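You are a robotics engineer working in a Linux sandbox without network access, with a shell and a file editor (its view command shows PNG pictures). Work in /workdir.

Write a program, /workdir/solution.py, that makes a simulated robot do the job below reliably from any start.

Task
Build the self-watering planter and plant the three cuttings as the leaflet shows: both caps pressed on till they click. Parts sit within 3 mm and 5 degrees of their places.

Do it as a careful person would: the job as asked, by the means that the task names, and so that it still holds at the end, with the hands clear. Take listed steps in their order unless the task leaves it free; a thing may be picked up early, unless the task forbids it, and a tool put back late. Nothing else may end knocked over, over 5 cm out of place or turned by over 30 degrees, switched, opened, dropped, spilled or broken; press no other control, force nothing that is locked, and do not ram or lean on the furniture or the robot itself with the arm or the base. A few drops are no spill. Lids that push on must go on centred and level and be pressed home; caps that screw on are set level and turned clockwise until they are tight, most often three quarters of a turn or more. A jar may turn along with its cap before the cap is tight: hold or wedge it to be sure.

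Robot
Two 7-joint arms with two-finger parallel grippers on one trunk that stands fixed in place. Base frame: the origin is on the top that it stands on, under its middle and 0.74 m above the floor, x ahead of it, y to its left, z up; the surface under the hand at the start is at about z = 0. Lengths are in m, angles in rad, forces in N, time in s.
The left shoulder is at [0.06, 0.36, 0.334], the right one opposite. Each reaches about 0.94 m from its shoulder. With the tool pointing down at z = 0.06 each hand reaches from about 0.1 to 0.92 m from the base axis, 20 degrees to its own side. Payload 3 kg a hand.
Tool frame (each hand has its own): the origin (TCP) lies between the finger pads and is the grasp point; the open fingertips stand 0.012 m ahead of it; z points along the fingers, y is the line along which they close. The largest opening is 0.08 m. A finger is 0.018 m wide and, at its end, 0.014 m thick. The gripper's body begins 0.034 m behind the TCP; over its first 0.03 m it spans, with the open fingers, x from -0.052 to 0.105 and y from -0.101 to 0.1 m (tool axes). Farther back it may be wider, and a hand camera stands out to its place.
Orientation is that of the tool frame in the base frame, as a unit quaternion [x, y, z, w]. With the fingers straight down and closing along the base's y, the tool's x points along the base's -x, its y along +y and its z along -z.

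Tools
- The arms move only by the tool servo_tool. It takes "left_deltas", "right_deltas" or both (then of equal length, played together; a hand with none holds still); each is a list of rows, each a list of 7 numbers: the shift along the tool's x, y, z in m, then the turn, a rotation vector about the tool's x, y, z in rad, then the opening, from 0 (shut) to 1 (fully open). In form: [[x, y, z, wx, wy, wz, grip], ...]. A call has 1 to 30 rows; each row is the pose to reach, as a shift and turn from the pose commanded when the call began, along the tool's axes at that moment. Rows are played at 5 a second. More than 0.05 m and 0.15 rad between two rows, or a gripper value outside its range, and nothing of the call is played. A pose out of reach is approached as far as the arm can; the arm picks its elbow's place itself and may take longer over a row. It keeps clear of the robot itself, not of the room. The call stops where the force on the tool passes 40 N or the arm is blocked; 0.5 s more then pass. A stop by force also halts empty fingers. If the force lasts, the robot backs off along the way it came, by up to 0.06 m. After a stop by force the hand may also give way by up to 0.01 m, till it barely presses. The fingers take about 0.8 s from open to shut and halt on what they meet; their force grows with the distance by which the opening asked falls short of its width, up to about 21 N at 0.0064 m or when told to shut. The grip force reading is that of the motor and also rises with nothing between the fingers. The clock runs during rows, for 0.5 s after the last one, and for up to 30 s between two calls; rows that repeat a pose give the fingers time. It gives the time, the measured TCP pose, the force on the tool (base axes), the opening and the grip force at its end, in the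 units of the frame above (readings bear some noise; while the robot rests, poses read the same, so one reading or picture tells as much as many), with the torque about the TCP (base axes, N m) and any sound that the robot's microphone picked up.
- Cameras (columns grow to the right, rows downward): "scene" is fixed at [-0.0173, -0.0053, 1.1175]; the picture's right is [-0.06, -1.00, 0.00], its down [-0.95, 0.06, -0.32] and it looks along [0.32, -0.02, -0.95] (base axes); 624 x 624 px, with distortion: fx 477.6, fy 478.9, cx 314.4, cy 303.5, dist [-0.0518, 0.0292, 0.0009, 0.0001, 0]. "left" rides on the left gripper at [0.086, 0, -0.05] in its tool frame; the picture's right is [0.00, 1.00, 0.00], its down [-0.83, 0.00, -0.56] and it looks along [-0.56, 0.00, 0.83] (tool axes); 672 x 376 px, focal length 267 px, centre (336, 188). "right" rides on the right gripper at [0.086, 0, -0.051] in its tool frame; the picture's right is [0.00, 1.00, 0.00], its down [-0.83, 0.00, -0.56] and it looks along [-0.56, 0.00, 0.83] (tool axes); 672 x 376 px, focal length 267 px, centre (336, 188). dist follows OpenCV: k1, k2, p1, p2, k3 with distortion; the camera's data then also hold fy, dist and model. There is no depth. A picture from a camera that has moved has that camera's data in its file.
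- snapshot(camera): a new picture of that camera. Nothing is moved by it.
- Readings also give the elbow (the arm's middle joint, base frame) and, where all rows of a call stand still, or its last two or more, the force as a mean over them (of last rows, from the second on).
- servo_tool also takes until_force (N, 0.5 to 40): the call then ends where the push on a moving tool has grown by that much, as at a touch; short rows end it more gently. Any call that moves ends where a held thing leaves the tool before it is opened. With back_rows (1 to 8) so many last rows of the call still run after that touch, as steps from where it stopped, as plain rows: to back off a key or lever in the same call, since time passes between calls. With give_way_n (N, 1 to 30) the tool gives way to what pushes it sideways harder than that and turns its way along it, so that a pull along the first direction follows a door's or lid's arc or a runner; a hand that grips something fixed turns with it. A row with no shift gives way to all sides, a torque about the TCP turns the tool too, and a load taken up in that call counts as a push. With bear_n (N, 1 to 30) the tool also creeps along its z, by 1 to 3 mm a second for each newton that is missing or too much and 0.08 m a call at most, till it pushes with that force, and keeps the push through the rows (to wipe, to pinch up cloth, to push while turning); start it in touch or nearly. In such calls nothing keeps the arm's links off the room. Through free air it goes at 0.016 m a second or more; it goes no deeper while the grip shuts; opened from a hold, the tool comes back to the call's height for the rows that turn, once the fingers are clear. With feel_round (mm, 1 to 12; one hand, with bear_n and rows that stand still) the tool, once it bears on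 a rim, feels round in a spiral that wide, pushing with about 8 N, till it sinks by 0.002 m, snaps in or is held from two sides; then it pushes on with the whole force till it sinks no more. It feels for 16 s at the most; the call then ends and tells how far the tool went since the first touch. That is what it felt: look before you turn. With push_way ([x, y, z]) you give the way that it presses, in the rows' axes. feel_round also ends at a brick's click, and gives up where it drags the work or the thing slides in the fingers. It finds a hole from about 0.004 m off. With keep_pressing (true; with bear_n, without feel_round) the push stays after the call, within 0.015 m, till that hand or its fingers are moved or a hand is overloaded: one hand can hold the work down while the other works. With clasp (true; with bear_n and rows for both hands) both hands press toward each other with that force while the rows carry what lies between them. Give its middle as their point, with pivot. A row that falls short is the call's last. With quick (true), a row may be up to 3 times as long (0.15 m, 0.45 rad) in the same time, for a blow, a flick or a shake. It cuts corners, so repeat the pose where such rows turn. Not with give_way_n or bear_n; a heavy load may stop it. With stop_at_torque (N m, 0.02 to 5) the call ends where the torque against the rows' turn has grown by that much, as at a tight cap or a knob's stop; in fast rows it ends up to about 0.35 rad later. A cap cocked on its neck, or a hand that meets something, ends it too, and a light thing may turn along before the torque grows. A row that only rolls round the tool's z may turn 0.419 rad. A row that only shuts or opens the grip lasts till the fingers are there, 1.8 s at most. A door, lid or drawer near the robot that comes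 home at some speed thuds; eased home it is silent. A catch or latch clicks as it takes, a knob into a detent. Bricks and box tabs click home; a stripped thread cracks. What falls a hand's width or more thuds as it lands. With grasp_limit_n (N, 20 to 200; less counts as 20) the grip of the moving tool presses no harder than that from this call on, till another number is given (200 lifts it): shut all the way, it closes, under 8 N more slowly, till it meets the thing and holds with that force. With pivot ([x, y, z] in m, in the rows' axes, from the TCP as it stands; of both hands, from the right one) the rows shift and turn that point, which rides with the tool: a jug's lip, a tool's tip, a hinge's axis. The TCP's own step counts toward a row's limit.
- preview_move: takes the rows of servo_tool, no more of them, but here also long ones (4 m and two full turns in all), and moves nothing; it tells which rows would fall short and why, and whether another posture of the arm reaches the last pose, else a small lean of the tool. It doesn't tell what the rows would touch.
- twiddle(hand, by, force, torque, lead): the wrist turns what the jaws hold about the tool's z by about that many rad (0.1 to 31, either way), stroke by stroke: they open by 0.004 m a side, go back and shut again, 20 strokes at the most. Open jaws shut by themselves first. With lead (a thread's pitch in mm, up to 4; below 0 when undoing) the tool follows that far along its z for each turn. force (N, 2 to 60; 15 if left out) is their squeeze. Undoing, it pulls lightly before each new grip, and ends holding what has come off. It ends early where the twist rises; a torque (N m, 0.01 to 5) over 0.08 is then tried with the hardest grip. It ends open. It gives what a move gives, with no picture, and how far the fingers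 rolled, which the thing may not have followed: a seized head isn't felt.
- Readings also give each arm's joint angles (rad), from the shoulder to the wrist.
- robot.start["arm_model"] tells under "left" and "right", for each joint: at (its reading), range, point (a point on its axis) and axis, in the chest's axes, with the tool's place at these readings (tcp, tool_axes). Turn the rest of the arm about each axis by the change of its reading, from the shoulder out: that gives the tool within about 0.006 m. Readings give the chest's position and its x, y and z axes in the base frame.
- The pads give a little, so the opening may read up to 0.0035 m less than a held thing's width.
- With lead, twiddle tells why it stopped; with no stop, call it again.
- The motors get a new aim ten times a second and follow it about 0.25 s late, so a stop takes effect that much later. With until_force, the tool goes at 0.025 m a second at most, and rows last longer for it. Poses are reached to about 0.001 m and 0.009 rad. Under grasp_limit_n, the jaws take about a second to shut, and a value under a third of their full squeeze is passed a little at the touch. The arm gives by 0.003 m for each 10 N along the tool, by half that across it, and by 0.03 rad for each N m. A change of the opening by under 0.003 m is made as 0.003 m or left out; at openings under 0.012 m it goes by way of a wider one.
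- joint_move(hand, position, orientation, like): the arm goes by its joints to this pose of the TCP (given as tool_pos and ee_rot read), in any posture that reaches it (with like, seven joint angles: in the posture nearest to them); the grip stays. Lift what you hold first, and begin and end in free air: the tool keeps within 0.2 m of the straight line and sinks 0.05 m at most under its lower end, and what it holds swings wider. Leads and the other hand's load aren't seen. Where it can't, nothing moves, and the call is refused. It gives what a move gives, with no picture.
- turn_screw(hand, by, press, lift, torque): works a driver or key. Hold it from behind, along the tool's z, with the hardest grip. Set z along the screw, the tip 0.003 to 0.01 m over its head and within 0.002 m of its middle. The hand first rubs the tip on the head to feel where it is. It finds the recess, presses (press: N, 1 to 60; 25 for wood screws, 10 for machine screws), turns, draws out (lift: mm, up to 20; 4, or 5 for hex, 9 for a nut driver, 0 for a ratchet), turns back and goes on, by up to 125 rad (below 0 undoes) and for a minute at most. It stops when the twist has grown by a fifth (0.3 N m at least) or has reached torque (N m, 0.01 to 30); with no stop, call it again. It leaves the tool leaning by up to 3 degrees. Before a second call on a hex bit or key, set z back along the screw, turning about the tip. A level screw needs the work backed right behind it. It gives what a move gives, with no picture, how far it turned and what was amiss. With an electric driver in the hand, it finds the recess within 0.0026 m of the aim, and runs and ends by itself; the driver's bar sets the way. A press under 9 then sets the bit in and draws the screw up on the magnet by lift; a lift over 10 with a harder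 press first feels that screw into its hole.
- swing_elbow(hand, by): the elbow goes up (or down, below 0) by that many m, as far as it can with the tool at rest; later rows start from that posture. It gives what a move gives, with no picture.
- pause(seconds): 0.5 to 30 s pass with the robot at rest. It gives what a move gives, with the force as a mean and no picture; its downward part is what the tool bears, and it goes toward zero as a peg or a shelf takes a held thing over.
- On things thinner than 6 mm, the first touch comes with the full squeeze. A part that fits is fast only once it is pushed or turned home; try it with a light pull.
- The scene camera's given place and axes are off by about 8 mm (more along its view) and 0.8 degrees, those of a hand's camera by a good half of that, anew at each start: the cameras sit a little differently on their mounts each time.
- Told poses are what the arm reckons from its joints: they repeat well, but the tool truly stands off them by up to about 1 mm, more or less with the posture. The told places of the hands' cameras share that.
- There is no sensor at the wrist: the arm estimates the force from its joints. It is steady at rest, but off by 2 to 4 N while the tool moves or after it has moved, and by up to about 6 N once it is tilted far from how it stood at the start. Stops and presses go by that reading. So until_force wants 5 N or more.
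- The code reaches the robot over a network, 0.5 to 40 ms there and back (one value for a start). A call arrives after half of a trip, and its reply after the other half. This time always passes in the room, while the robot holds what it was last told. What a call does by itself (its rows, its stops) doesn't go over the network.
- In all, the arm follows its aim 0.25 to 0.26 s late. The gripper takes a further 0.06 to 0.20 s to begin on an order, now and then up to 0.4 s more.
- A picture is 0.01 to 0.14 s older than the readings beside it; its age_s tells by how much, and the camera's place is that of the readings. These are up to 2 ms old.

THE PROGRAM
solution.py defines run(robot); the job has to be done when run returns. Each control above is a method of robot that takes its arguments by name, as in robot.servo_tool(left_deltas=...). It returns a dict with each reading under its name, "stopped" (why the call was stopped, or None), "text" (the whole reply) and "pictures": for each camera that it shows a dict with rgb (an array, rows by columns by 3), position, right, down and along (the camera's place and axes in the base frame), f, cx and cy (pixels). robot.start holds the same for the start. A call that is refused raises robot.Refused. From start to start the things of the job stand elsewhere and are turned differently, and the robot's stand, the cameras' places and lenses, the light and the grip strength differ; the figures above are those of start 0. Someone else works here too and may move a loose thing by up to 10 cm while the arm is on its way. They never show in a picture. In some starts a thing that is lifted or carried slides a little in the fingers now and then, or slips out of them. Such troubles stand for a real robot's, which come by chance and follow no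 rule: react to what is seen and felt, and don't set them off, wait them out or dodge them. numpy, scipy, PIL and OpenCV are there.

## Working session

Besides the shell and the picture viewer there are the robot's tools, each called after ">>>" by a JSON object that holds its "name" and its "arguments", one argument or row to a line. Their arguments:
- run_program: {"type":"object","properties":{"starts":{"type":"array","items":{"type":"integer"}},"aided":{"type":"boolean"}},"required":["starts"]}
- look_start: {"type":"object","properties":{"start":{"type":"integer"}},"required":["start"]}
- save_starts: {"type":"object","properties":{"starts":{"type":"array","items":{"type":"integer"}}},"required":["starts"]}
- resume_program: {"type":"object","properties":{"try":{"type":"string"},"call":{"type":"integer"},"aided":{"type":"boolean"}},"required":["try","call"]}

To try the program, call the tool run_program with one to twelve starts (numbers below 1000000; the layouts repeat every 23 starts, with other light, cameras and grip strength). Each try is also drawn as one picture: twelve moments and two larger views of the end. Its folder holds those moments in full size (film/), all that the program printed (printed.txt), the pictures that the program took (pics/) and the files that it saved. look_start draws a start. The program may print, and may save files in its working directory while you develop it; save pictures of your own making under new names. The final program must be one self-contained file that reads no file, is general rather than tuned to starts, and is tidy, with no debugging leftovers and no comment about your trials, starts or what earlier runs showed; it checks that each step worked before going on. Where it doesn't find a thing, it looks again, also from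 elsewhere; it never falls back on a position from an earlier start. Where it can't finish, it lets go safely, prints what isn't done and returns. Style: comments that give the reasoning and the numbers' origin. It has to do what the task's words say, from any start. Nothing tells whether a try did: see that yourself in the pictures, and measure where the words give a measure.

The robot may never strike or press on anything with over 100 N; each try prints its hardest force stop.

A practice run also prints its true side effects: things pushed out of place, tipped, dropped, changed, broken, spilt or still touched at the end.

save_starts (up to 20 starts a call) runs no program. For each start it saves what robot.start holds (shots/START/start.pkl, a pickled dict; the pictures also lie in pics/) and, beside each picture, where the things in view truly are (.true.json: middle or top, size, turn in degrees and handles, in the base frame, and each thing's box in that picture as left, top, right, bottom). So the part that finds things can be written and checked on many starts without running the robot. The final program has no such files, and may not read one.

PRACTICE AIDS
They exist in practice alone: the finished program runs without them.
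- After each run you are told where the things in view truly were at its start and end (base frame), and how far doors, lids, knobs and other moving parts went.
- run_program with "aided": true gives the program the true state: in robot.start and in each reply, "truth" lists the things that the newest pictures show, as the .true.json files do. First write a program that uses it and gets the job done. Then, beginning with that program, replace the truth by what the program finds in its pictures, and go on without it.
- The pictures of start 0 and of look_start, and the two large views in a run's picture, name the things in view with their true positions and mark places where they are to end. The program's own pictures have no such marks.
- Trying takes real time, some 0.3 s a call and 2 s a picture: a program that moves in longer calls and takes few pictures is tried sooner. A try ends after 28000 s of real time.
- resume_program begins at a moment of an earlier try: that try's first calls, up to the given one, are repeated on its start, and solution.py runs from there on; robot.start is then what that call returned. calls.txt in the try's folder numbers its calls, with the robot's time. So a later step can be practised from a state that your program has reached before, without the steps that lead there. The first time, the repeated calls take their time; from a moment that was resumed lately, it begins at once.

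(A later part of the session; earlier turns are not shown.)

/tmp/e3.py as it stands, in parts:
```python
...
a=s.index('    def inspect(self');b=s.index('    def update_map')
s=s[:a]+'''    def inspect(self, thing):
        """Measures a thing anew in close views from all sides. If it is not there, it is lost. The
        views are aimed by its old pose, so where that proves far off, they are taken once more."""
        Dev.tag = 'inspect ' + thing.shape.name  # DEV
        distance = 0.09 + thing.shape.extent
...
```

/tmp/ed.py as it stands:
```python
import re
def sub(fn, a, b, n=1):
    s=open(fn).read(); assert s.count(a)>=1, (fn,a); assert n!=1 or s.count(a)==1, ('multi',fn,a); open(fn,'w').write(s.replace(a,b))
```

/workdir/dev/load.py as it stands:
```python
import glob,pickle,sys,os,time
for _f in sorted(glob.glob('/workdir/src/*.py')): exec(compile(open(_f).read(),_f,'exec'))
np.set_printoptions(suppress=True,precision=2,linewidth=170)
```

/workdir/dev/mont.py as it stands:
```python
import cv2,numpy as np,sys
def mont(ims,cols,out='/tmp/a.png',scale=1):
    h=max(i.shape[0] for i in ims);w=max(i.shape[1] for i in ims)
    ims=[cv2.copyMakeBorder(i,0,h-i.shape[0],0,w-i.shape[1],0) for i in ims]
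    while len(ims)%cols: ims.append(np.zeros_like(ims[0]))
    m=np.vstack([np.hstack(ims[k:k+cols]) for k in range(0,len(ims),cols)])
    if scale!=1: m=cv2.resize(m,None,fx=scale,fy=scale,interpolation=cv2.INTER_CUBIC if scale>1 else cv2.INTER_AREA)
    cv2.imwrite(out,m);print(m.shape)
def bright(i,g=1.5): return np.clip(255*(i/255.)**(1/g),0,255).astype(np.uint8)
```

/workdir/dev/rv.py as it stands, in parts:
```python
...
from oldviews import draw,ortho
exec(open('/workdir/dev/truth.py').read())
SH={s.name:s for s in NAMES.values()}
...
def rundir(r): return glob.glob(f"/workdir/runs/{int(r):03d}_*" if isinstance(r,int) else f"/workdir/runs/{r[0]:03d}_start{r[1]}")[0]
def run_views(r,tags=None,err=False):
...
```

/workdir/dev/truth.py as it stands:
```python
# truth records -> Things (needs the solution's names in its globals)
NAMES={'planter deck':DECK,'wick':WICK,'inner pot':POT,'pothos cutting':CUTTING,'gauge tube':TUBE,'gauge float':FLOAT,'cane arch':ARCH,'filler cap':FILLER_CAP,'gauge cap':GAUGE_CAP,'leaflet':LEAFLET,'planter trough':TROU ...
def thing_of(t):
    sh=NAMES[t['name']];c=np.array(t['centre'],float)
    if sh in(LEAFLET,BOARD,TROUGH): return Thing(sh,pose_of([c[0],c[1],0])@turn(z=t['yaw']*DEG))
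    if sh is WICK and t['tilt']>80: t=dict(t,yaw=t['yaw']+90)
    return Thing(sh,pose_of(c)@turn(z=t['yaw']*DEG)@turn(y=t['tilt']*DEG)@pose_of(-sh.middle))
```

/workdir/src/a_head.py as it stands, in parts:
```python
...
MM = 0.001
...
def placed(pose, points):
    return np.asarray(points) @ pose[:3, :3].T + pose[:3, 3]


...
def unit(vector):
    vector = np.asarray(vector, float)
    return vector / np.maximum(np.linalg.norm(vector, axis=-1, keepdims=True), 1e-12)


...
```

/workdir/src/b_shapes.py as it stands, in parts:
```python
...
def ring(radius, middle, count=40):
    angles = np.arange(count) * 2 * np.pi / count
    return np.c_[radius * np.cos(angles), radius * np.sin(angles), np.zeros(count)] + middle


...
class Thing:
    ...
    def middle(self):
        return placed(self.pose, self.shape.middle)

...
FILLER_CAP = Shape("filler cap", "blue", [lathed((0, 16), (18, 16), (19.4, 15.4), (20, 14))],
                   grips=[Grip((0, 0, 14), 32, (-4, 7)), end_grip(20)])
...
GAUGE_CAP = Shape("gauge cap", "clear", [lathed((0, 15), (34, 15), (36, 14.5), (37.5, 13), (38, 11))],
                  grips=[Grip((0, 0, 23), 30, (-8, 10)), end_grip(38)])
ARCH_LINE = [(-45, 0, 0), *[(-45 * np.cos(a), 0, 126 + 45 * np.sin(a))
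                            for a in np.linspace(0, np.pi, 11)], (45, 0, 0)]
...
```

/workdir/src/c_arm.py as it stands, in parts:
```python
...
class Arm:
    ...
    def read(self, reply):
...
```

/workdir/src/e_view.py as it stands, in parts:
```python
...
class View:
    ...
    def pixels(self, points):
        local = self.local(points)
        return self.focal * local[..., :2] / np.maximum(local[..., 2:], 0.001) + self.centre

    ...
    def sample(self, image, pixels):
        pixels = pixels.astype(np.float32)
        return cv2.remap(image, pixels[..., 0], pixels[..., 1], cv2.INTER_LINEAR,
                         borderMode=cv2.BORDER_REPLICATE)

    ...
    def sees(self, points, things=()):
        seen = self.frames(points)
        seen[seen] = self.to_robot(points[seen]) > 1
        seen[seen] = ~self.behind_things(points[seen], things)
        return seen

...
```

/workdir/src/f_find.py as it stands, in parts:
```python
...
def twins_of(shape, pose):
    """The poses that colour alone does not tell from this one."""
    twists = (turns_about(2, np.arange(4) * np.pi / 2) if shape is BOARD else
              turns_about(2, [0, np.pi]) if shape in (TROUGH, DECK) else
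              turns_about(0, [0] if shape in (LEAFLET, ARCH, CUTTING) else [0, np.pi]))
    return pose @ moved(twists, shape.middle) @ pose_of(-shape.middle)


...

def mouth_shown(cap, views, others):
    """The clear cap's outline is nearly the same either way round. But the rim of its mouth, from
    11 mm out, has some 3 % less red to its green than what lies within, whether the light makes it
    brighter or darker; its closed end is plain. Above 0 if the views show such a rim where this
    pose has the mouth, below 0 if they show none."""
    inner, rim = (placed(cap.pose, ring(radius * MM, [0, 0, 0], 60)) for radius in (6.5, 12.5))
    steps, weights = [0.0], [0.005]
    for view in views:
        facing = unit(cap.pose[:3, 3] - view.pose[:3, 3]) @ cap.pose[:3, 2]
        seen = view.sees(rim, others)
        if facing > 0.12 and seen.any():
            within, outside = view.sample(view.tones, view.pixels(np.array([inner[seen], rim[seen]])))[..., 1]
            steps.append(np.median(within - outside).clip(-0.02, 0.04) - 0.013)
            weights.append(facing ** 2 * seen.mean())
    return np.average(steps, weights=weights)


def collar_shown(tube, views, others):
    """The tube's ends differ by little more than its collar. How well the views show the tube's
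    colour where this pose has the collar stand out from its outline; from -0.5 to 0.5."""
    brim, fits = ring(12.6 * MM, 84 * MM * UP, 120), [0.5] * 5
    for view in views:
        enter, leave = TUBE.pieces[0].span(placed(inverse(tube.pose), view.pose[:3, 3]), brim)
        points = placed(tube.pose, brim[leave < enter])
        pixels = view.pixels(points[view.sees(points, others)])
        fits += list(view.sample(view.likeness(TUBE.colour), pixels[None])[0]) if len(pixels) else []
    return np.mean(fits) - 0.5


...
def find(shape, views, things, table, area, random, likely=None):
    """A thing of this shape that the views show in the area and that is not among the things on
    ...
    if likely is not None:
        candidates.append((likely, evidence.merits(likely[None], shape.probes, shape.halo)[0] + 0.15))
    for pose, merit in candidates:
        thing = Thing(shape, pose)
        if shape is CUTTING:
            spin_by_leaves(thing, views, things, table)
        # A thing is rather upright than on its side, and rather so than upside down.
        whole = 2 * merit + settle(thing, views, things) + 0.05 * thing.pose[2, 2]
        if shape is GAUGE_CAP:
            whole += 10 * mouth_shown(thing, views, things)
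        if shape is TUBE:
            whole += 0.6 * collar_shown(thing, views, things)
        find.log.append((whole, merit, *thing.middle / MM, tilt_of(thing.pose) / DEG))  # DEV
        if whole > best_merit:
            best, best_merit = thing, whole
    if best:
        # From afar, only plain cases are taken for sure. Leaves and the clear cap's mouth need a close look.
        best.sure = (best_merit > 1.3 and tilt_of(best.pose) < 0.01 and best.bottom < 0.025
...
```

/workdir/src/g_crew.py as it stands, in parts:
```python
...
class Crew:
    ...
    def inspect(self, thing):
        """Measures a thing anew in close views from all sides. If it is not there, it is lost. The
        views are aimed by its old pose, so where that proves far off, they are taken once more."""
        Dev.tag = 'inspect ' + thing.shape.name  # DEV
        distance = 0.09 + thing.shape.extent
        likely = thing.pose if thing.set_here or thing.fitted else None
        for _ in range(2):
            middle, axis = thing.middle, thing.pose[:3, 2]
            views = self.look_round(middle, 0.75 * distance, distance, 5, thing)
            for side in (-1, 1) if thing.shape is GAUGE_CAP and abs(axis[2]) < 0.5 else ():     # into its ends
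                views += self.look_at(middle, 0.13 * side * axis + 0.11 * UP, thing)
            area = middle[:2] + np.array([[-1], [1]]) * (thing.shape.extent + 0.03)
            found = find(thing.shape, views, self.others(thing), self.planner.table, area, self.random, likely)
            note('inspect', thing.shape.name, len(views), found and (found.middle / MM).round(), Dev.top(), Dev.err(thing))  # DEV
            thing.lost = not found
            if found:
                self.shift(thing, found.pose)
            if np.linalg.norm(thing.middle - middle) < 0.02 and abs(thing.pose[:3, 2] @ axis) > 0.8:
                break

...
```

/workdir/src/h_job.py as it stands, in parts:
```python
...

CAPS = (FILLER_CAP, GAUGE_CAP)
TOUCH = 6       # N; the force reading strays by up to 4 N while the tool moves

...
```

>>> {"name": "run_program", "arguments": {
  "starts": [3,10,20,139],
  "aided": true
}}

```text
start 3: the program ran to its end; ended at 354 s after 238 calls; force stops 0; side effects: none; picture: runs/045_start3/film.png
truly, at the start (base frame, m): planter deck middle [0.37, 0.185, 0.018], turned -2.0 degrees; wick middle [0.459, -0.273, 0.018], turned 166.0 degrees; inner pot middle [0.167, 0.059, 0.02], turned -14.0 degrees; wick middle [0.432, -0.141, 0.018], turned 103.0 degrees; inner pot middle [0.443, -0.043, 0.02], turned 143.0 degrees; pothos cutting middle [0.445, -0.642, 0.06], turned 14.0 degrees; wick middle [0.157, -0.269, 0.018], turned -14.0 degrees; inner pot middle [0.113, -0.129, 0.02], turned -88.0 degrees; pothos cutting middle [0.509, -0.451, 0.06], turned -9.0 degrees; gauge tube middle [0.201, -0.135, 0.048], turned -95.0 degrees; cane arch middle [0.415, -0.382, 0.092], turned -90.0 degrees; cane arch middle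 [0.415, -0.507, 0.092], turned -90.0 degrees; filler cap middle [0.282, 0.373, 0.01], turned 20.0 degrees; gauge cap middle [0.507, 0.305, 0.015], turned -46.0 degrees; leaflet middle [0.639, -0.195, 0.133], turned -92.0 degrees; parts board middle [0.33, -0.445, 0.015], turned -90.0 degrees
truly, at the end (base frame, m): planter deck middle [0.37, 0.185, 0.018], turned -2.0 degrees; wick middle [0.459, -0.273, 0.018], turned 166.0 degrees; inner pot middle [0.167, 0.059, 0.02], turned -14.0 degrees; pothos cutting middle [0.196, -0.54, 0.06], turned -3.0 degrees; wick middle [0.432, -0.141, 0.018], turned 103.0 degrees; inner pot middle [0.443, -0.043, 0.02], turned 143.0 degrees; pothos cutting middle [0.445, -0.642, 0.06], turned 14.0 degrees; wick middle [0.157, -0.269, 0.018], turned -14.0 degrees; inner pot middle [0.113, -0.129, 0.02], turned -88.0 degrees; pothos cutting middle [0.509, -0.451, 0.06], turned -9.0 degrees; gauge tube middle [0.201, -0.135, 0.048], turned -95.0 degrees; gauge float middle [0.235, -0.49, 0.058], turned -90.0 degrees; cane arch middle [0.415, -0.382, 0.092], turned -90.0 degrees; cane arch middle [0.415, -0.507, 0.092], turned -90.0 degrees; filler cap middle [0.282, 0.373, 0.01], turned 20.0 degrees; gauge cap middle [0.507, 0.305, 0.015], turned -46.0 degrees
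Trouble: 'NoneType' object has no attribute 'arm'.
Not done: wick, wick, wick, deck, filler cap, pot, pot, pot, gauge tube, gauge float, gauge cap, cane arch, cane arch, cutting, cutting, cutting.

start 10: the program ran to its end; ended at 469 s after 321 calls; force stops 0; side effects: none; picture: runs/045_start10/film.png
truly, at the start (base frame, m): planter deck middle [0.296, 0.505, 0.018], turned 171.0 degrees; wick middle [0.138, -0.114, 0.018], turned -28.0 degrees; pothos cutting middle [0.453, 0.108, 0.06], turned 175.0 degrees; wick middle [0.305, -0.299, 0.018], turned 81.0 degrees; inner pot middle [0.411, 0.363, 0.02], turned 9.0 degrees; pothos cutting middle [0.163, 0.098, 0.06], turned -27.0 degrees; wick middle [0.486, -0.04, 0.018], turned 157.0 degrees; inner pot middle [0.436, 0.253, 0.02], turned 113.0 degrees; pothos cutting middle [0.539, -0.292, 0.06], turned -4.0 degrees; gauge tube middle [0.428, 0.05, 0.048], turned 154.0 degrees; gauge float middle [0.197, -0.181, 0.058], turned -92.0 degrees; cane arch middle [0.38, -0.08, 0.092], turned -92.0 degrees; cane arch middle [0.376, -0.205, 0.092], turned -92.0 degrees; filler cap middle [0.15, 0.67, 0.01], turned 90.0 degrees; gauge cap middle [0.372, 0.64, 0.015], turned -134.0 degrees; leaflet middle [0.651, 0.123, 0.133], turned -93.0 degrees
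truly, at the end (base frame, m): planter deck middle [0.296, 0.505, 0.018], turned 171.0 degrees; wick middle [0.138, -0.114, 0.018], turned -28.0 degrees; pothos cutting middle [0.453, 0.108, 0.06], turned 175.0 degrees; wick middle [0.305, -0.299, 0.018], turned 81.0 degrees; inner pot middle [0.411, 0.363, 0.02], turned 9.0 degrees; wick middle [0.486, -0.04, 0.018], turned 157.0 degrees; inner pot middle [0.436, 0.253, 0.02], turned 113.0 degrees; pothos cutting middle [0.539, -0.292, 0.06], turned -4.0 degrees; gauge tube middle [0.428, 0.05, 0.048], turned 154.0 degrees; gauge float middle [0.197, -0.181, 0.058], turned -92.0 degrees; cane arch middle [0.38, -0.08, 0.092], turned -92.0 degrees; cane arch middle [0.376, -0.205, 0.092], turned -92.0 degrees; filler cap middle [0.661, -0.21, 0.016], turned 88.0 degrees; gauge cap middle [0.372, 0.64, 0.015], turned -134.0 degrees
Trouble: 'NoneType' object has no attribute 'arm'.
Not done: wick, wick, wick, deck, filler cap, pot, pot, pot, gauge tube, gauge float, gauge cap, cane arch, cane arch, cutting, cutting, cutting.

start 20: the program ran to its end; ended at 458 s after 319 calls; force stops 0; side effects: none; picture: runs/045_start20/film.png
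truly, at the start (base frame, m): planter deck middle [0.343, 0.468, 0.018], turned 2.0 degrees; wick middle [0.127, 0.135, 0.018], turned 107.0 degrees; inner pot middle [0.416, 0.275, 0.02], turned 0.0 degrees; pothos cutting middle [0.499, 0.094, 0.06], turned 101.0 degrees; wick middle [0.161, -0.021, 0.018], turned -29.0 degrees; inner pot middle [0.132, 0.206, 0.02], turned 81.0 degrees; pothos cutting middle [0.526, -0.135, 0.06], turned 114.0 degrees; wick middle [0.145, 0.055, 0.018], turned 56.0 degrees; inner pot middle [0.413, 0.118, 0.02], turned 57.0 degrees; pothos cutting middle [0.3, -0.341, 0.06], turned 29.0 degrees; gauge tube middle [0.056, -0.159, 0.048], turned 121.0 degrees; gauge float middle [0.235, -0.19, 0.058], turned -90.0 degrees; cane arch middle [0.415, -0.083, 0.092], turned -90.0 degrees; cane arch middle [0.415, -0.208, 0.092], turned -90.0 degrees; filler cap middle [0.328, 0.582, 0.01], turned 28.0 degrees; gauge cap middle [0.21, 0.59, 0.015], turned -133.0 degrees
truly, at the end (base frame, m): planter deck middle [0.343, 0.468, 0.018], turned 2.0 degrees; wick middle [0.127, 0.135, 0.018], turned 107.0 degrees; inner pot middle [0.416, 0.275, 0.02], turned 0.0 degrees; pothos cutting middle [0.499, 0.094, 0.06], turned 101.0 degrees; wick middle [0.161, -0.021, 0.018], turned -29.0 degrees; inner pot middle [0.132, 0.206, 0.02], turned 81.0 degrees; pothos cutting middle [0.526, -0.135, 0.06], turned 114.0 degrees; wick middle [0.145, 0.055, 0.018], turned 56.0 degrees; inner pot middle [0.413, 0.118, 0.02], turned 57.0 degrees; pothos cutting middle [0.3, -0.341, 0.06], turned 29.0 degrees; gauge tube middle [0.056, -0.159, 0.048], turned 121.0 degrees; gauge float middle [0.235, -0.19, 0.058], turned -90.0 degrees; cane arch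 middle [0.415, -0.083, 0.092], turned -90.0 degrees; cane arch middle [0.415, -0.208, 0.092], turned -90.0 degrees; filler cap middle [0.558, -0.285, 0.016], turned 154.0 degrees; gauge cap middle [0.21, 0.59, 0.015], turned -133.0 degrees
Trouble: 'NoneType' object has no attribute 'arm'.
Not done: wick, wick, wick, deck, filler cap, pot, pot, pot, gauge tube, gauge float, gauge cap, cane arch, cane arch, cutting, cutting, cutting.

start 139: the program ran to its end; ended at 361 s after 247 calls; force stops 0; side effects: none; picture: runs/045_start139/film.png
truly, at the start (base frame, m): planter deck middle [0.372, 0.606, 0.018], turned 75.0 degrees; inner pot middle [0.412, 0.361, 0.02], turned 152.0 degrees; pothos cutting middle [0.282, -0.336, 0.06], turned 37.0 degrees; wick middle [0.412, -0.324, 0.018], turned 98.0 degrees; inner pot middle [0.451, 0.249, 0.02], turned 153.0 degrees; pothos cutting middle [0.073, 0.104, 0.06], turned 121.0 degrees; wick middle [0.154, -0.206, 0.018], turned -5.0 degrees; inner pot middle [0.402, 0.158, 0.02], turned -93.0 degrees; pothos cutting middle [0.123, -0.037, 0.06], turned -175.0 degrees; gauge tube middle [0.522, -0.038, 0.048], turned -124.0 degrees; gauge float middle [0.235, -0.19, 0.058], turned -90.0 degrees; cane arch middle [0.415, -0.083, 0.092], turned -90.0 degrees; cane arch middle [0.415, -0.208, 0.092], turned -90.0 degrees; filler cap middle [0.179, 0.372, 0.01], turned 86.0 degrees; gauge cap middle [0.113, 0.641, 0.015], turned 63.0 degrees; leaflet middle [0.66, 0.148, 0.133], turned -90.0 degrees
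truly, at the end (base frame, m): planter deck middle [0.372, 0.606, 0.018], turned 75.0 degrees; wick middle [0.158, 0.268, 0.018], turned -22.0 degrees; inner pot middle [0.412, 0.361, 0.02], turned 152.0 degrees; pothos cutting middle [0.282, -0.336, 0.06], turned 37.0 degrees; wick middle [0.412, -0.324, 0.018], turned 98.0 degrees; inner pot middle [0.451, 0.249, 0.02], turned 153.0 degrees; pothos cutting middle [0.073, 0.104, 0.06], turned 121.0 degrees; wick middle [0.154, -0.206, 0.018], turned -5.0 degrees; inner pot middle [0.402, 0.158, 0.02], turned -93.0 degrees; pothos cutting middle [0.123, -0.037, 0.06], turned -175.0 degrees; gauge tube middle [0.522, -0.038, 0.048], turned -124.0 degrees; gauge float middle [0.235, -0.19, 0.058], turned -90.0 degrees; cane arch middle [0.415, -0.083, 0.092], turned -90.0 degrees; cane arch middle [0.415, -0.208, 0.092], turned -90.0 degrees; filler cap middle [0.179, 0.372, 0.01], turned 86.0 degrees; gauge cap middle [0.113, 0.641, 0.015], turned 63.0 degrees
Trouble: 'NoneType' object has no attribute 'arm'.
Not done: wick, wick, wick, deck, filler cap, pot, pot, pot, gauge tube, gauge float, gauge cap, cane arch, cane arch, cutting, cutting, cutting.
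```

```bash
cd /workdir && for d in runs/045_*; do echo $d; grep "LOOK\|TROUBLE\|inspect filler\|Error" $d/log.txt | cut -c1-150; done; cat dev/show.py
```

```text
runs/045_start10
[138s #92] inspect filler cap 5 [150. 671.  10.] 2.15/0.71@150,671,10/0 2.00/0.64@150,671,10/0 [ 1.8 -2.3  6.2] tilt 26.9/0
[298s #210] inspect filler cap 5 [150. 671.  10.] 2.32/0.72@150,671,10/0 2.17/0.64@150,671,10/0 [0.3 1.5 0. ] tilt 0.0/0
[298s #210] LOOK up False 1.00
[318s #227] inspect filler cap 5 [150. 671.  10.] 2.31/0.70@150,671,10/0 2.16/0.63@150,671,10/0 [0.3 1.5 0. ] tilt 0.0/0
[318s #227] LOOK up False 1.00
[413s #292] inspect filler cap 5 [ 663. -209.   16.] 1.71/0.57@662,-208,16/88 1.69/0.57@662,-208,16/89 [ 4.1  0.4 -0. ] tilt 90.0/90
[413s #292] LOOK side False -1.00
[446s #318] inspect filler cap 5 [ 661. -209.   17.] 1.64/0.54@661,-209,16/93 1.64/0.54@660,-209,16/85 [ 4.1  0.4 -0. ] tilt 90.0/90
[446s #318] LOOK side False -1.00
AttributeError: 'NoneType' object has no attribute 'arm'
[446s #318] TROUBLE 'NoneType' object has no attribute 'arm'
runs/045_start139
[285s #213] inspect filler cap 5 [179. 372.  10.] 2.24/0.66@178,371,10/0 2.13/0.61@178,371,10/0 [-0.9  0.5  0. ] tilt 0.0/0
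[285s #213] LOOK up False 1.00
[333s #241] inspect filler cap 5 [179. 372.  10.] 2.19/0.66@178,372,10/0 2.06/0.60@178,372,10/0 [-0.9  0.5  0. ] tilt 0.0/0
[333s #241] LOOK up False 1.00
AttributeError: 'NoneType' object has no attribute 'arm'
[333s #241] TROUBLE 'NoneType' object has no attribute 'arm'
runs/045_start20
[304s #219] inspect filler cap 5 [328. 581.  10.] 2.28/0.69@327,581,10/0 2.17/0.63@327,581,10/0 [-0.9 -0.7  0. ] tilt 0.0/0
[304s #219] LOOK up False 1.00
[326s #238] inspect filler cap 5 [327. 581.  10.] 2.36/0.69@327,581,10/0 2.24/0.63@327,581,10/0 [-0.9 -0.7  0. ] tilt 0.0/0
[326s #238] LOOK up False 1.00
[407s #294] inspect filler cap 5 [ 557. -286.   16.] 1.84/0.53@556,-285,16/89 1.74/0.53@556,-286,16/90 [-1.7 -2.1 -0. ] tilt 90.0/90
[407s #294] LOOK side False 1.00
[437s #316] inspect filler cap 5 [ 557. -285.   16.] 1.65/0.55@557,-285,16/88 1.64/0.55@556,-286,16/91 [-1.7 -2.1 -0. ] tilt 90.0/90
[437s #316] LOOK side False 1.00
AttributeError: 'NoneType' object has no attribute 'arm'
[437s #316] TROUBLE 'NoneType' object has no attribute 'arm'
runs/045_start3
[286s #205] inspect filler cap 5 [283. 374.  10.] 1.98/0.66@282,373,10/0 1.87/0.60@282,373,10/0 [0.2 2.1 0. ] tilt 0.0/0
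[286s #205] LOOK up False 1.00
[325s #234] inspect filler cap 5 [282. 374.  10.] 2.01/0.67@282,373,10/0 1.87/0.59@282,373,10/0 [0.2 2.1 0. ] tilt 0.0/0
[325s #234] LOOK up False 1.00
AttributeError: 'NoneType' object has no attribute 'arm'
[325s #234] TROUBLE 'NoneType' object has no attribute 'arm'
# ./py dev/show.py run start tagsubstr|#n,n [scale] [x0,y0,x1,y1] : views with the model edges of the map as it was at the NEXT view
from rv import *
r=(int(sys.argv[1]),int(sys.argv[2]));key=sys.argv[3];sc=int(sys.argv[4]) if len(sys.argv)>4 else 2
box=tuple(map(int,sys.argv[5].split(','))) if len(sys.argv)>5 and sys.argv[5]!='-' else None
cols=int(sys.argv[6]) if len(sys.argv)>6 else 3
V,A,T=run_views(r,err=True);ims=[]
for k,v in enumerate(V):
    if (key[0]=='#' and str(v.n) in key[1:].split(',')) or (key[0]!='#' and key in v.tag):
        v.arm.camera_error=v.e['err']
        th=[t for t in v.things if not t.held]
        if v.held:
            nx=V[k+1].e if k+1<len(V) and V[k+1].e['held'] else v.e
            th.append(Thing(v.held.shape,v.tool@nx['hold']))
        im=draw(v,[] if os.environ.get('RAW') else [t for t in th if t.shape not in(LEAFLET,)],sc,box);cv2.putText(im,f'{v.n} {v.tag}',(3,14),0,.5,(0,255,255));ims.append(im)
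mont(ims,cols)
```

```bash
cd /workdir && cat > dev/t_cap.py <<'EOF'
from rv import *
ims=[]
for r,lo in (((45,10),270),((45,20),275),((45,3),185)):
    V,A,T=run_views(r,err=True)
    for v in V:
        if v.n>=lo and 'inspect filler' in v.tag:
            v.arm.camera_error=v.e['err']
            tr=[t for t in v.e['truth'] if t['name']=='filler cap']
            if not tr: continue
            p=v.pixels(np.array([tr[0]['centre']]))[0].astype(int)
            f=sorted(glob.glob(rundir(r)+'/pics/*.png'))
            im=cv2.copyMakeBorder(v.rgb if hasattr(v,'rgb') else v.picture['rgb'],50,50,50,50,0)[p[1]:p[1]+100,p[0]:p[0]+100,::-1]
            ims.append(cv2.resize(im,None,fx=2,fy=2,interpolation=cv2.INTER_CUBIC))
ims=ims[:28]
while len(ims)%7: ims.append(ims[0]*0)
cv2.imwrite('/tmp/a.png',np.vstack([np.hstack(ims[i:i+7]) for i in range(0,len(ims),7)]))
EOF
sed '/# DEV$/d' src/e_view.py | sed -n 1,150p | grep -n "self\.[a-z_]* *=\|def \|cached" | head -60; OMP_NUM_THREADS=1 ./py dev/t_cap.py
```

```text
21:def edge_strength(slopes, brighter):
30:    def __init__(self, arm, picture, balls, held=None):
31:        self.arm, self.balls = arm, balls
32:        self.rgb = picture["rgb"]
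33:        self.told = camera_pose(picture)
34:        self.focal = picture["f"]
35:        self.centre = np.array([picture["cx"], picture["cy"]]) - 0.5    # pixels count from 0
36:        self.tool = self.told @ inverse(arm.mount)      # has one more digit than the tool's reading
37:        self.width = arm.width
38:        self.held = held and Thing(held.shape, self.tool @ arm.hold)
41:    def pose(self):
44:    def local(self, points):
48:    def pixels(self, points):
52:    def points(self, pixels, depths):
57:    def sample(self, image, pixels):
62:    def to_robot(self, points):
79:    def to_things(self, points, things):
97:    def behind_things(self, points, things, reach=0.995):
100:    @cached_property
101:    def tones(self):
104:    def likeness(self, colour):
110:    def backdrop(self, things, table):
126:        def enlarged(values, widen=1):
134:    @cached_property
135:    def bare(self):
139:    def misses(self, thing):
145:    def frames(self, points):
150:    def sees(self, points, things=()):
```

View /tmp/a.png

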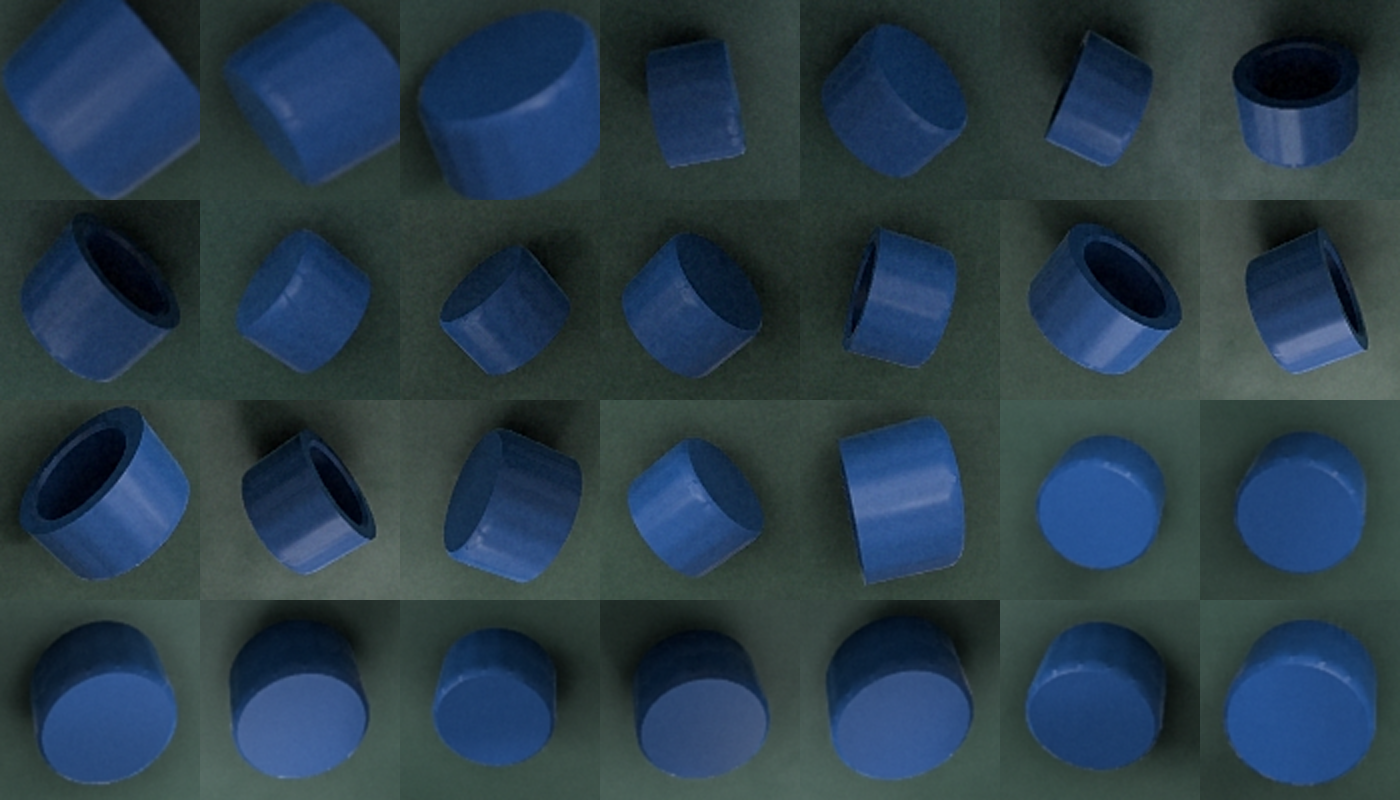

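```bash
cd /workdir && sed '/# DEV$/d' src/e_view.py | sed -n '1,22p;54,61p;100,109p;145,235p'; grep -n "def tones_of" -A12 src/*.py | cut -d- -f3- | head -30
```

```text
# ----------------------------------------------------------------------------- pictures

# A colour's tones are the logarithms of its brightness, of red over green and of blue over green.
# Light and shade change only the first. DARK is added to each level to calm the grain in shadows.
TONES, DARK = np.array([[1 / 3, 1, 0], [1 / 3, -1, -1], [1 / 3, 0, 1]], np.float32), 12
TABLE_RGB = np.array([62, 78, 73])      # each camera's gains are set so that the table reads this
# The things' tones as measured in such pictures, and then how far each of the three spreads.
COLOURS = {
    "table": (4.4, -0.2, -0.06, 0.35, 0.03, 0.025), "room": (4.8, -0.03, 0.02, 0.6, 0.04, 0.06),
    "grey": (4.3, -0.03, -0.01, 0.3, 0.025, 0.025), "white": (5.35, -0.02, -0.01, 0.15, 0.025, 0.025),
    "print": (5.0, -0.01, -0.03, 0.4, 0.035, 0.035), "wood": (4.7, 0.15, -0.29, 0.3, 0.025, 0.035),
    "cane": (4.4, 0.18, -0.48, 0.25, 0.04, 0.055), "cream": (4.65, 0.035, -0.155, 0.35, 0.035, 0.025),
    "clear": (4.9, -0.1, -0.01, 0.18, 0.025, 0.02), "blue": (4.3, -0.41, 0.39, 0.55, 0.13, 0.09),
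    "clay": (3.9, 0.59, -0.23, 0.5, 0.12, 0.07), "red": (4.1, 0.95, -0.2, 0.35, 0.13, 0.1),
    "green": (3.8, -0.66, -0.43, 0.35, 0.1, 0.08), "leaf": (3.9, -0.35, -0.48, 0.3, 0.09, 0.12),
    "brown": (3.75, 0.16, -0.16, 0.28, 0.055, 0.055)}


def edge_strength(slopes, brighter):
    """How clear edges are, from rows of the colours' slopes across them (see circle_mark)."""
        flat = np.c_[(pixels - self.centre) / self.focal, np.ones(len(pixels))]
        return placed(self.pose, flat * np.reshape(depths, (-1, 1)))

    def sample(self, image, pixels):
        pixels = pixels.astype(np.float32)
        return cv2.remap(image, pixels[..., 0], pixels[..., 1], cv2.INTER_LINEAR,
                         borderMode=cv2.BORDER_REPLICATE)

    @cached_property
    def tones(self):
        return np.log(cv2.GaussianBlur(self.rgb * self.arm.gains, (0, 0), 0.7) + DARK) @ TONES

    def likeness(self, colour):
        """How well each pixel fits the colour, from 0 to 1; 0.5 at three spreads off."""
        means, spreads = np.array(COLOURS[colour]).reshape(2, 3)
        off = cv2.transform(self.tones, np.c_[np.diag(1 / spreads), -means / spreads])
        return 1 / (1 + np.square(cv2.transform(off * off, np.full((1, 3), 1 / 9))))

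    def frames(self, points):
        pixels = self.pixels(points)
        return ((self.local(points)[:, 2] > 0.03) & (pixels > 3).all(1)
                & (pixels < np.array(self.rgb.shape[1::-1]) - 4).all(1))

    def sees(self, points, things=()):
        seen = self.frames(points)
        seen[seen] = self.to_robot(points[seen]) > 1
        seen[seen] = ~self.behind_things(points[seen], things)
        return seen

    def edges_of(self, thing, others):
        """Where the picture should show edges of the thing: points on it, the edges' outward
        directions in the picture, and which side is the brighter (see circle_mark)."""
        shape, found = thing.shape, []
        if self.local(thing.middle)[2] < 0.03:
            return np.zeros((0, 3)), np.zeros((0, 2)), np.zeros(0)
        for piece in shape.outlined:
            corners = placed(thing.pose, piece.corners)
            pixels = self.pixels(corners)
            loop = cv2.convexHull(pixels.astype(np.float32), returnPoints=False)[:, 0]
            loop = np.r_[loop, loop[0]]
            sides = np.diff(pixels[loop], axis=0)
            marks = np.r_[0, np.cumsum(np.linalg.norm(sides, axis=1))]
            places = np.interp(np.arange(0.5, marks[-1], max(2.0, marks[-1] / 160)),
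                               marks, np.arange(len(loop)))
            k, share = places.astype(int), (places % 1)[:, None]
            points = corners[loop[k]] * (1 - share) + corners[loop[k + 1]] * share
            normals = unit(sides[k, ::-1] * [1, -1])
            # An outline that lies over another piece of the same thing shows no sure edge.
            beside = self.points(self.pixels(points) + 1.5 * normals, self.local(points)[:, 2])
            free = ~self.behind_things(beside, [thing], reach=np.inf)
            found.append((points[free], normals[free], np.zeros(free.sum())))
        if shape.marks:
            points = placed(thing.pose, shape.marks[0])
            outward = shape.marks[1] @ thing.pose[:3, :3].T
            along = self.pixels(points + 1e-4 * np.cross(thing.pose[:3, 2], outward)) - self.pixels(points)
            # Seen at under 12 degrees, the edges on a face run into each other.
            free = ((unit(self.pose[:3, 3] - points) @ thing.pose[:3, 2] > 0.2)
                    & ~self.behind_things(points + 0.001 * thing.pose[:3, 2], [thing]))
            found.append((points[free], unit(along[free, ::-1] * [-1, 1]), shape.marks[2][free]))
        if not found:
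            return np.zeros((0, 3)), np.zeros((0, 2)), np.zeros(0)
        points, normals, brighter = (np.concatenate(column) for column in zip(*found))
        seen = self.sees(points, others)
        return points[seen], normals[seen], brighter[seen]

    def finger_edges(self):
        """The same for two edges on each finger, where its dark pad meets the metal."""
        points, normals = [], []
        for side in (-1, 1):
            for ends in (((9, 9.5, -4), (9, 9.36, 8)), ((6, 6.94, -7), (-6, 6.94, -7))):
                line = placed(self.tool, (np.linspace(*ends, 12) * MM + [0, self.width / 2, 0]) * [1, side, 1])
                across = unit(np.diff(self.pixels(line), axis=0).mean(0))[::-1] * [1, -1]
                points += list(line)
                normals += [side * np.sign(across[0]) * across] * len(line)
        return np.array(points), np.array(normals), np.full(len(points), -1)

    @cached_property
    def smooth(self):
        return cv2.GaussianBlur(self.rgb, (0, 0), 0.9)

    def best_shift(self, pixels, normals, brighter, reach):
        """The shift within reach (px) that lays most of these edges on edges of the picture."""
        shifts = np.mgrid[-reach:reach + 1, -reach:reach + 1].reshape(2, -1).T
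        some = slice(None, None, len(pixels) // 150 + 1)
        slopes = sum(0.5 * side * self.sample(self.smooth, (pixels + side * normals)[some, None] + shifts)
                     for side in (-1, 1))
        shown = np.tanh(edge_strength(slopes, brighter[some]) / 12).mean(0)
        return shifts[np.argmax(shown * (1 - 0.15 * np.sum(shifts ** 2, 1) / reach ** 2))]

    def nearest_edges(self, pixels, normals, brighter, reach):
        """How far out along the normals the clearest edge within reach (px) lies, and whether
        there is one."""
        steps = np.arange(-reach - 2, reach + 2.01, 0.5)
        line = pixels[:, None] + steps[:, None] * normals[:, None]
        aside = (normals[:, ::-1] * [1, -1])[:, None]
        image = self.rgb.astype(np.float32)
        colours = np.mean([self.sample(image, line + k * aside) for k in (-0.7, 0, 0.7)], 0)
        slopes = 2 * gaussian_filter1d(colours, 1.4, axis=1, order=1)       # per pixel
        strength = edge_strength(slopes, brighter)
        peaks = ((strength >= np.roll(strength, 1, 1)) & (strength >= np.roll(strength, -1, 1))
                 & (np.abs(steps) <= reach))
        best = np.argmax(strength * peaks * np.exp(-0.5 * (steps / reach) ** 2), 1)
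        best, row = best.clip(1, len(steps) - 2), np.arange(len(pixels))
        before, top, after = (strength[row, best + k] for k in (-1, 0, 1))
        offsets = steps[best] + 0.25 * (before - after) / np.minimum(before - 2 * top + after, -1e-6)
        return offsets, peaks[row, best] & (top > 3)        # grain stays under 3 levels a pixel


def colour_shown(thing, views, others):
```

```bash
cd /workdir && cat > dev/t_cap2.py <<'EOF'
from rv import *
for r,lo in (((45,10),0),((45,20),0),((45,3),0),((45,139),0)):
    V,A,T=run_views(r,err=True); out={}
    for v in V:
        v.arm.camera_error=v.e['err']
        tr=[t for t in (v.e['truth'] or []) if t['name']=='filler cap']
        if not tr or v.held: continue
        c=[t for t in v.things if t.shape is FILLER_CAP]
        if not c or np.linalg.norm(c[0].middle-tr[0]['centre'])>.004: continue
        for flip,pose in enumerate(twins_of(FILLER_CAP,c[0].pose)):
            inner, rim = (placed(pose, ring(radius * MM, [0, 0, 0], 60)) for radius in (6.5, 13.5))
            facing = unit(pose[:3, 3] - v.pose[:3, 3]) @ pose[:3, 2]; seen=v.sees(rim,[])
            if facing>.12 and seen.any():
                w,o=v.sample(v.tones, v.pixels(np.array([inner[seen], rim[seen]])))[..., 0]
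                out.setdefault(('lying' if tr[0]['tilt']>45 else 'up',flip,'far' if np.linalg.norm(v.pose[:3,3]-pose[:3,3])>.25 else 'near'),[]).append(f'{np.median(w-o):.2f}@{facing:.1f}')
    for k,x in sorted(out.items()): print(r,k,' '.join(x[:14]))
EOF
OMP_NUM_THREADS=1 ./py dev/t_cap2.py
```

```text
(45, 10) ('lying', 1, 'near') 0.04@1.0
(45, 10) ('up', 1, 'far') 0.15@0.2 0.09@0.3 0.00@0.3
(45, 10) ('up', 1, 'near') -0.01@0.8 0.03@0.8 -0.00@0.8 -0.00@0.8 -0.00@0.8 0.04@0.8 -0.01@0.7 -0.00@0.8 -0.02@0.8 -0.00@0.8 0.04@1.0 0.03@1.0 0.05@1.0
(45, 20) ('lying', 0, 'near') -0.00@0.1 -0.12@0.5 -0.08@0.1 0.11@0.4 -0.27@0.2
(45, 20) ('lying', 1, 'near') -0.09@1.0 -0.03@0.3 -0.03@0.4 0.01@0.3 -0.05@0.4
(45, 20) ('up', 1, 'far') 0.06@0.3 -0.03@0.2
(45, 20) ('up', 1, 'near') 0.00@0.6 0.01@0.8 0.02@1.0 -0.01@0.8 0.01@0.6 -0.01@1.0 -0.00@0.7 0.01@0.5 -0.01@0.7 0.00@0.5 0.00@0.8 -0.02@0.8 0.01@0.8 0.03@0.8
(45, 3) ('up', 1, 'far') 0.04@0.4 -0.00@0.4 0.03@0.2
(45, 3) ('up', 1, 'near') 0.01@0.6 0.01@0.9 0.00@0.9 -0.02@0.8 0.03@0.8 -0.05@0.8 0.01@0.8 0.04@0.8 -0.01@0.8 -0.01@0.8 -0.01@0.8
(45, 139) ('up', 1, 'far') 0.05@0.4 0.01@0.5 0.01@0.7 0.00@0.6 0.03@0.5 0.13@0.3
(45, 139) ('up', 1, 'near') -0.01@0.9 0.00@0.9 0.00@0.9 0.00@0.8 0.00@0.7 0.01@0.9 0.02@1.0 0.00@0.8 -0.01@0.7 0.03@1.0
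```

```bash
cd /workdir && cat > /tmp/x.py <<'EOF'
import sys; sys.path.insert(0,'/workdir/dev')
from ed import sub
F='/workdir/src/f_find.py'; H='/workdir/src/h_job.py'; B='/workdir/src/b_shapes.py'; G='/workdir/src/g_crew.py'
s=open(F).read()
a=s.index('def mouth_shown('); b=s.index('def collar_shown(')
s=s[:a]+'''def mouth_shown(cap, views, others):
    """A cap's outline is nearly the same either way round, but its closed end is plain and its mouth
    has a rim, 4 mm wide. What lies within that is some 30 % darker in the blue cap. In the clear one
    it has some 3 % more red to its green, whether the light makes it brighter or darker. Above 0 if
    the views show such a rim where this pose has the mouth, below 0 if they show none."""
    tone, contrast = (1, 0.026) if cap.shape is GAUGE_CAP else (0, -0.3)
    inner, rim = (placed(cap.pose, ring(cap.shape.radius - inset * MM, [0, 0, 0], 60)) for inset in (8.5, 2.5))
    steps, weights = [0.0], [0.005]
    for view in views:
        facing = unit(cap.pose[:3, 3] - view.pose[:3, 3]) @ cap.pose[:3, 2]
        seen = view.sees(rim, others)
        if facing > 0.12 and seen.any():
            within, outside = view.sample(view.tones, view.pixels(np.array([inner[seen], rim[seen]])))[..., tone]
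            steps.append((np.median(within - outside) / contrast).clip(-0.75, 1.5) - 0.5)
            weights.append(facing ** 2 * seen.mean())
    return np.average(steps, weights=weights)


'''+s[b:]
open(F,'w').write(s)
sub(F,'''        if shape is GAUGE_CAP:
            whole += 10 * mouth_shown(''','''        if shape in CAPS:
            whole += 0.26 * mouth_shown(''')
sub(H,'CAPS = (FILLER_CAP, GAUGE_CAP)\n','')
sub(B,'ARCH_LINE = [','CAPS = (FILLER_CAP, GAUGE_CAP)\nARCH_LINE = [')
sub(G,'if thing.shape is GAUGE_CAP and abs(axis[2]) < 0.5 else ():     # into','if thing.shape in CAPS and abs(axis[2]) < 0.5 else ():      # into')
EOF
./py /tmp/x.py; cat > dev/t_cap3.py <<'EOF'
from rv import *
for r,lo,hi in (((45,10),276,292),((45,10),293,318),((45,20),280,294),((45,20),295,316),((45,3),185,205)):
    V,A,T=run_views(r,err=True); W=[v for v in V if lo<=v.n<=hi and 'inspect filler' in v.tag and not v.held][-5:]
    for v in W: v.arm.camera_error=v.e['err']
    c=[t for t in W[-1].things if t.shape is FILLER_CAP][0]; others=[t for t in W[-1].things if t is not c]
    table=np.array([[-.1,-.8],[.78,.9]]); area=c.middle[:2]+np.array([[-1],[1]])*.05
    f=find(FILLER_CAP,W,others,table,area,np.random.default_rng(0))
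    print(r,len(W),(f.middle/MM).round(),'dot',round(f.pose[:3,2]@c.pose[:3,2],2),[round(mouth_shown(Thing(FILLER_CAP,p),W,others),2) for p in twins_of(FILLER_CAP,f.pose)],np.round(sorted(find.log,reverse=True)[:3],2).tolist())
    for v in W:
        for p in twins_of(FILLER_CAP,f.pose)[:1]:
            inner, rim = (placed(p, ring(radius * MM, [0, 0, 0], 60)) for radius in (7.5, 13.5))
            facing = unit(p[:3, 3] - v.pose[:3, 3]) @ p[:3, 2]
            if facing>.12:
                w,o=v.sample(v.tones, v.pixels(np.array([inner, rim])))[..., 0]; print('     ',round(facing,2),np.percentile(w-o,[25,50,75]))
EOF
OMP_NUM_THREADS=1 ./py dev/t_cap3.py
```

```text
(45, 10) 3 [ 663. -209.   16.] dot 1.0 [np.float64(0.0), np.float64(-0.48)] [[1.71, 0.51, 662.65, -209.26, 16.27, 88.2], [1.55, 0.51, 663.46, -209.44, 16.18, 91.65], [1.43, 0.49, 665.68, -209.62, 14.6, 0.0]]
(45, 10) 5 [ 661. -209.   17.] dot 1.0 [np.float64(0.96), np.float64(-0.42)] [[1.9, 0.55, 660.77, -209.45, 16.6, 86.38], [1.54, 0.55, 661.13, -209.5, 16.46, 93.58], [1.54, 0.55, 661.23, -209.69, 14.8, 19.69]]
      0.52 [-0.58 -0.52 -0.37]
      0.28 [-0.52 -0.42 -0.27]
(45, 20) 3 [ 557. -285.   17.] dot 1.0 [np.float64(0.97), np.float64(0.0)] [[2.05, 0.49, 556.92, -285.17, 16.85, 84.71], [1.48, 0.49, 556.84, -285.18, 17.13, 99.84], [1.43, 0.46, 557.27, -283.07, 13.53, 13.8]]
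      0.38 [-0.69 -0.55 -0.4 ]
(45, 20) 5 [ 557. -285.   16.] dot 1.0 [np.float64(0.98), np.float64(-0.37)] [[1.92, 0.55, 557.17, -285.25, 16.01, 90.14], [1.55, 0.58, 555.96, -287.87, 17.98, 40.58], [1.54, 0.55, 556.69, -286.18, 16.07, 90.59]]
      0.46 [-0.73 -0.59 -0.24]
      0.27 [-0.98 -0.66 -0.52]
(45, 3) 5 [283. 374.  10.] dot 1.0 [np.float64(0.0), np.float64(-0.5)] [[2.0, 0.66, 282.61, 373.95, 10.0, 0.0], [1.86, 0.6, 282.56, 373.85, 10.0, 0.0], [1.57, 0.66, 282.01, 374.47, 10.73, 176.93]]
```

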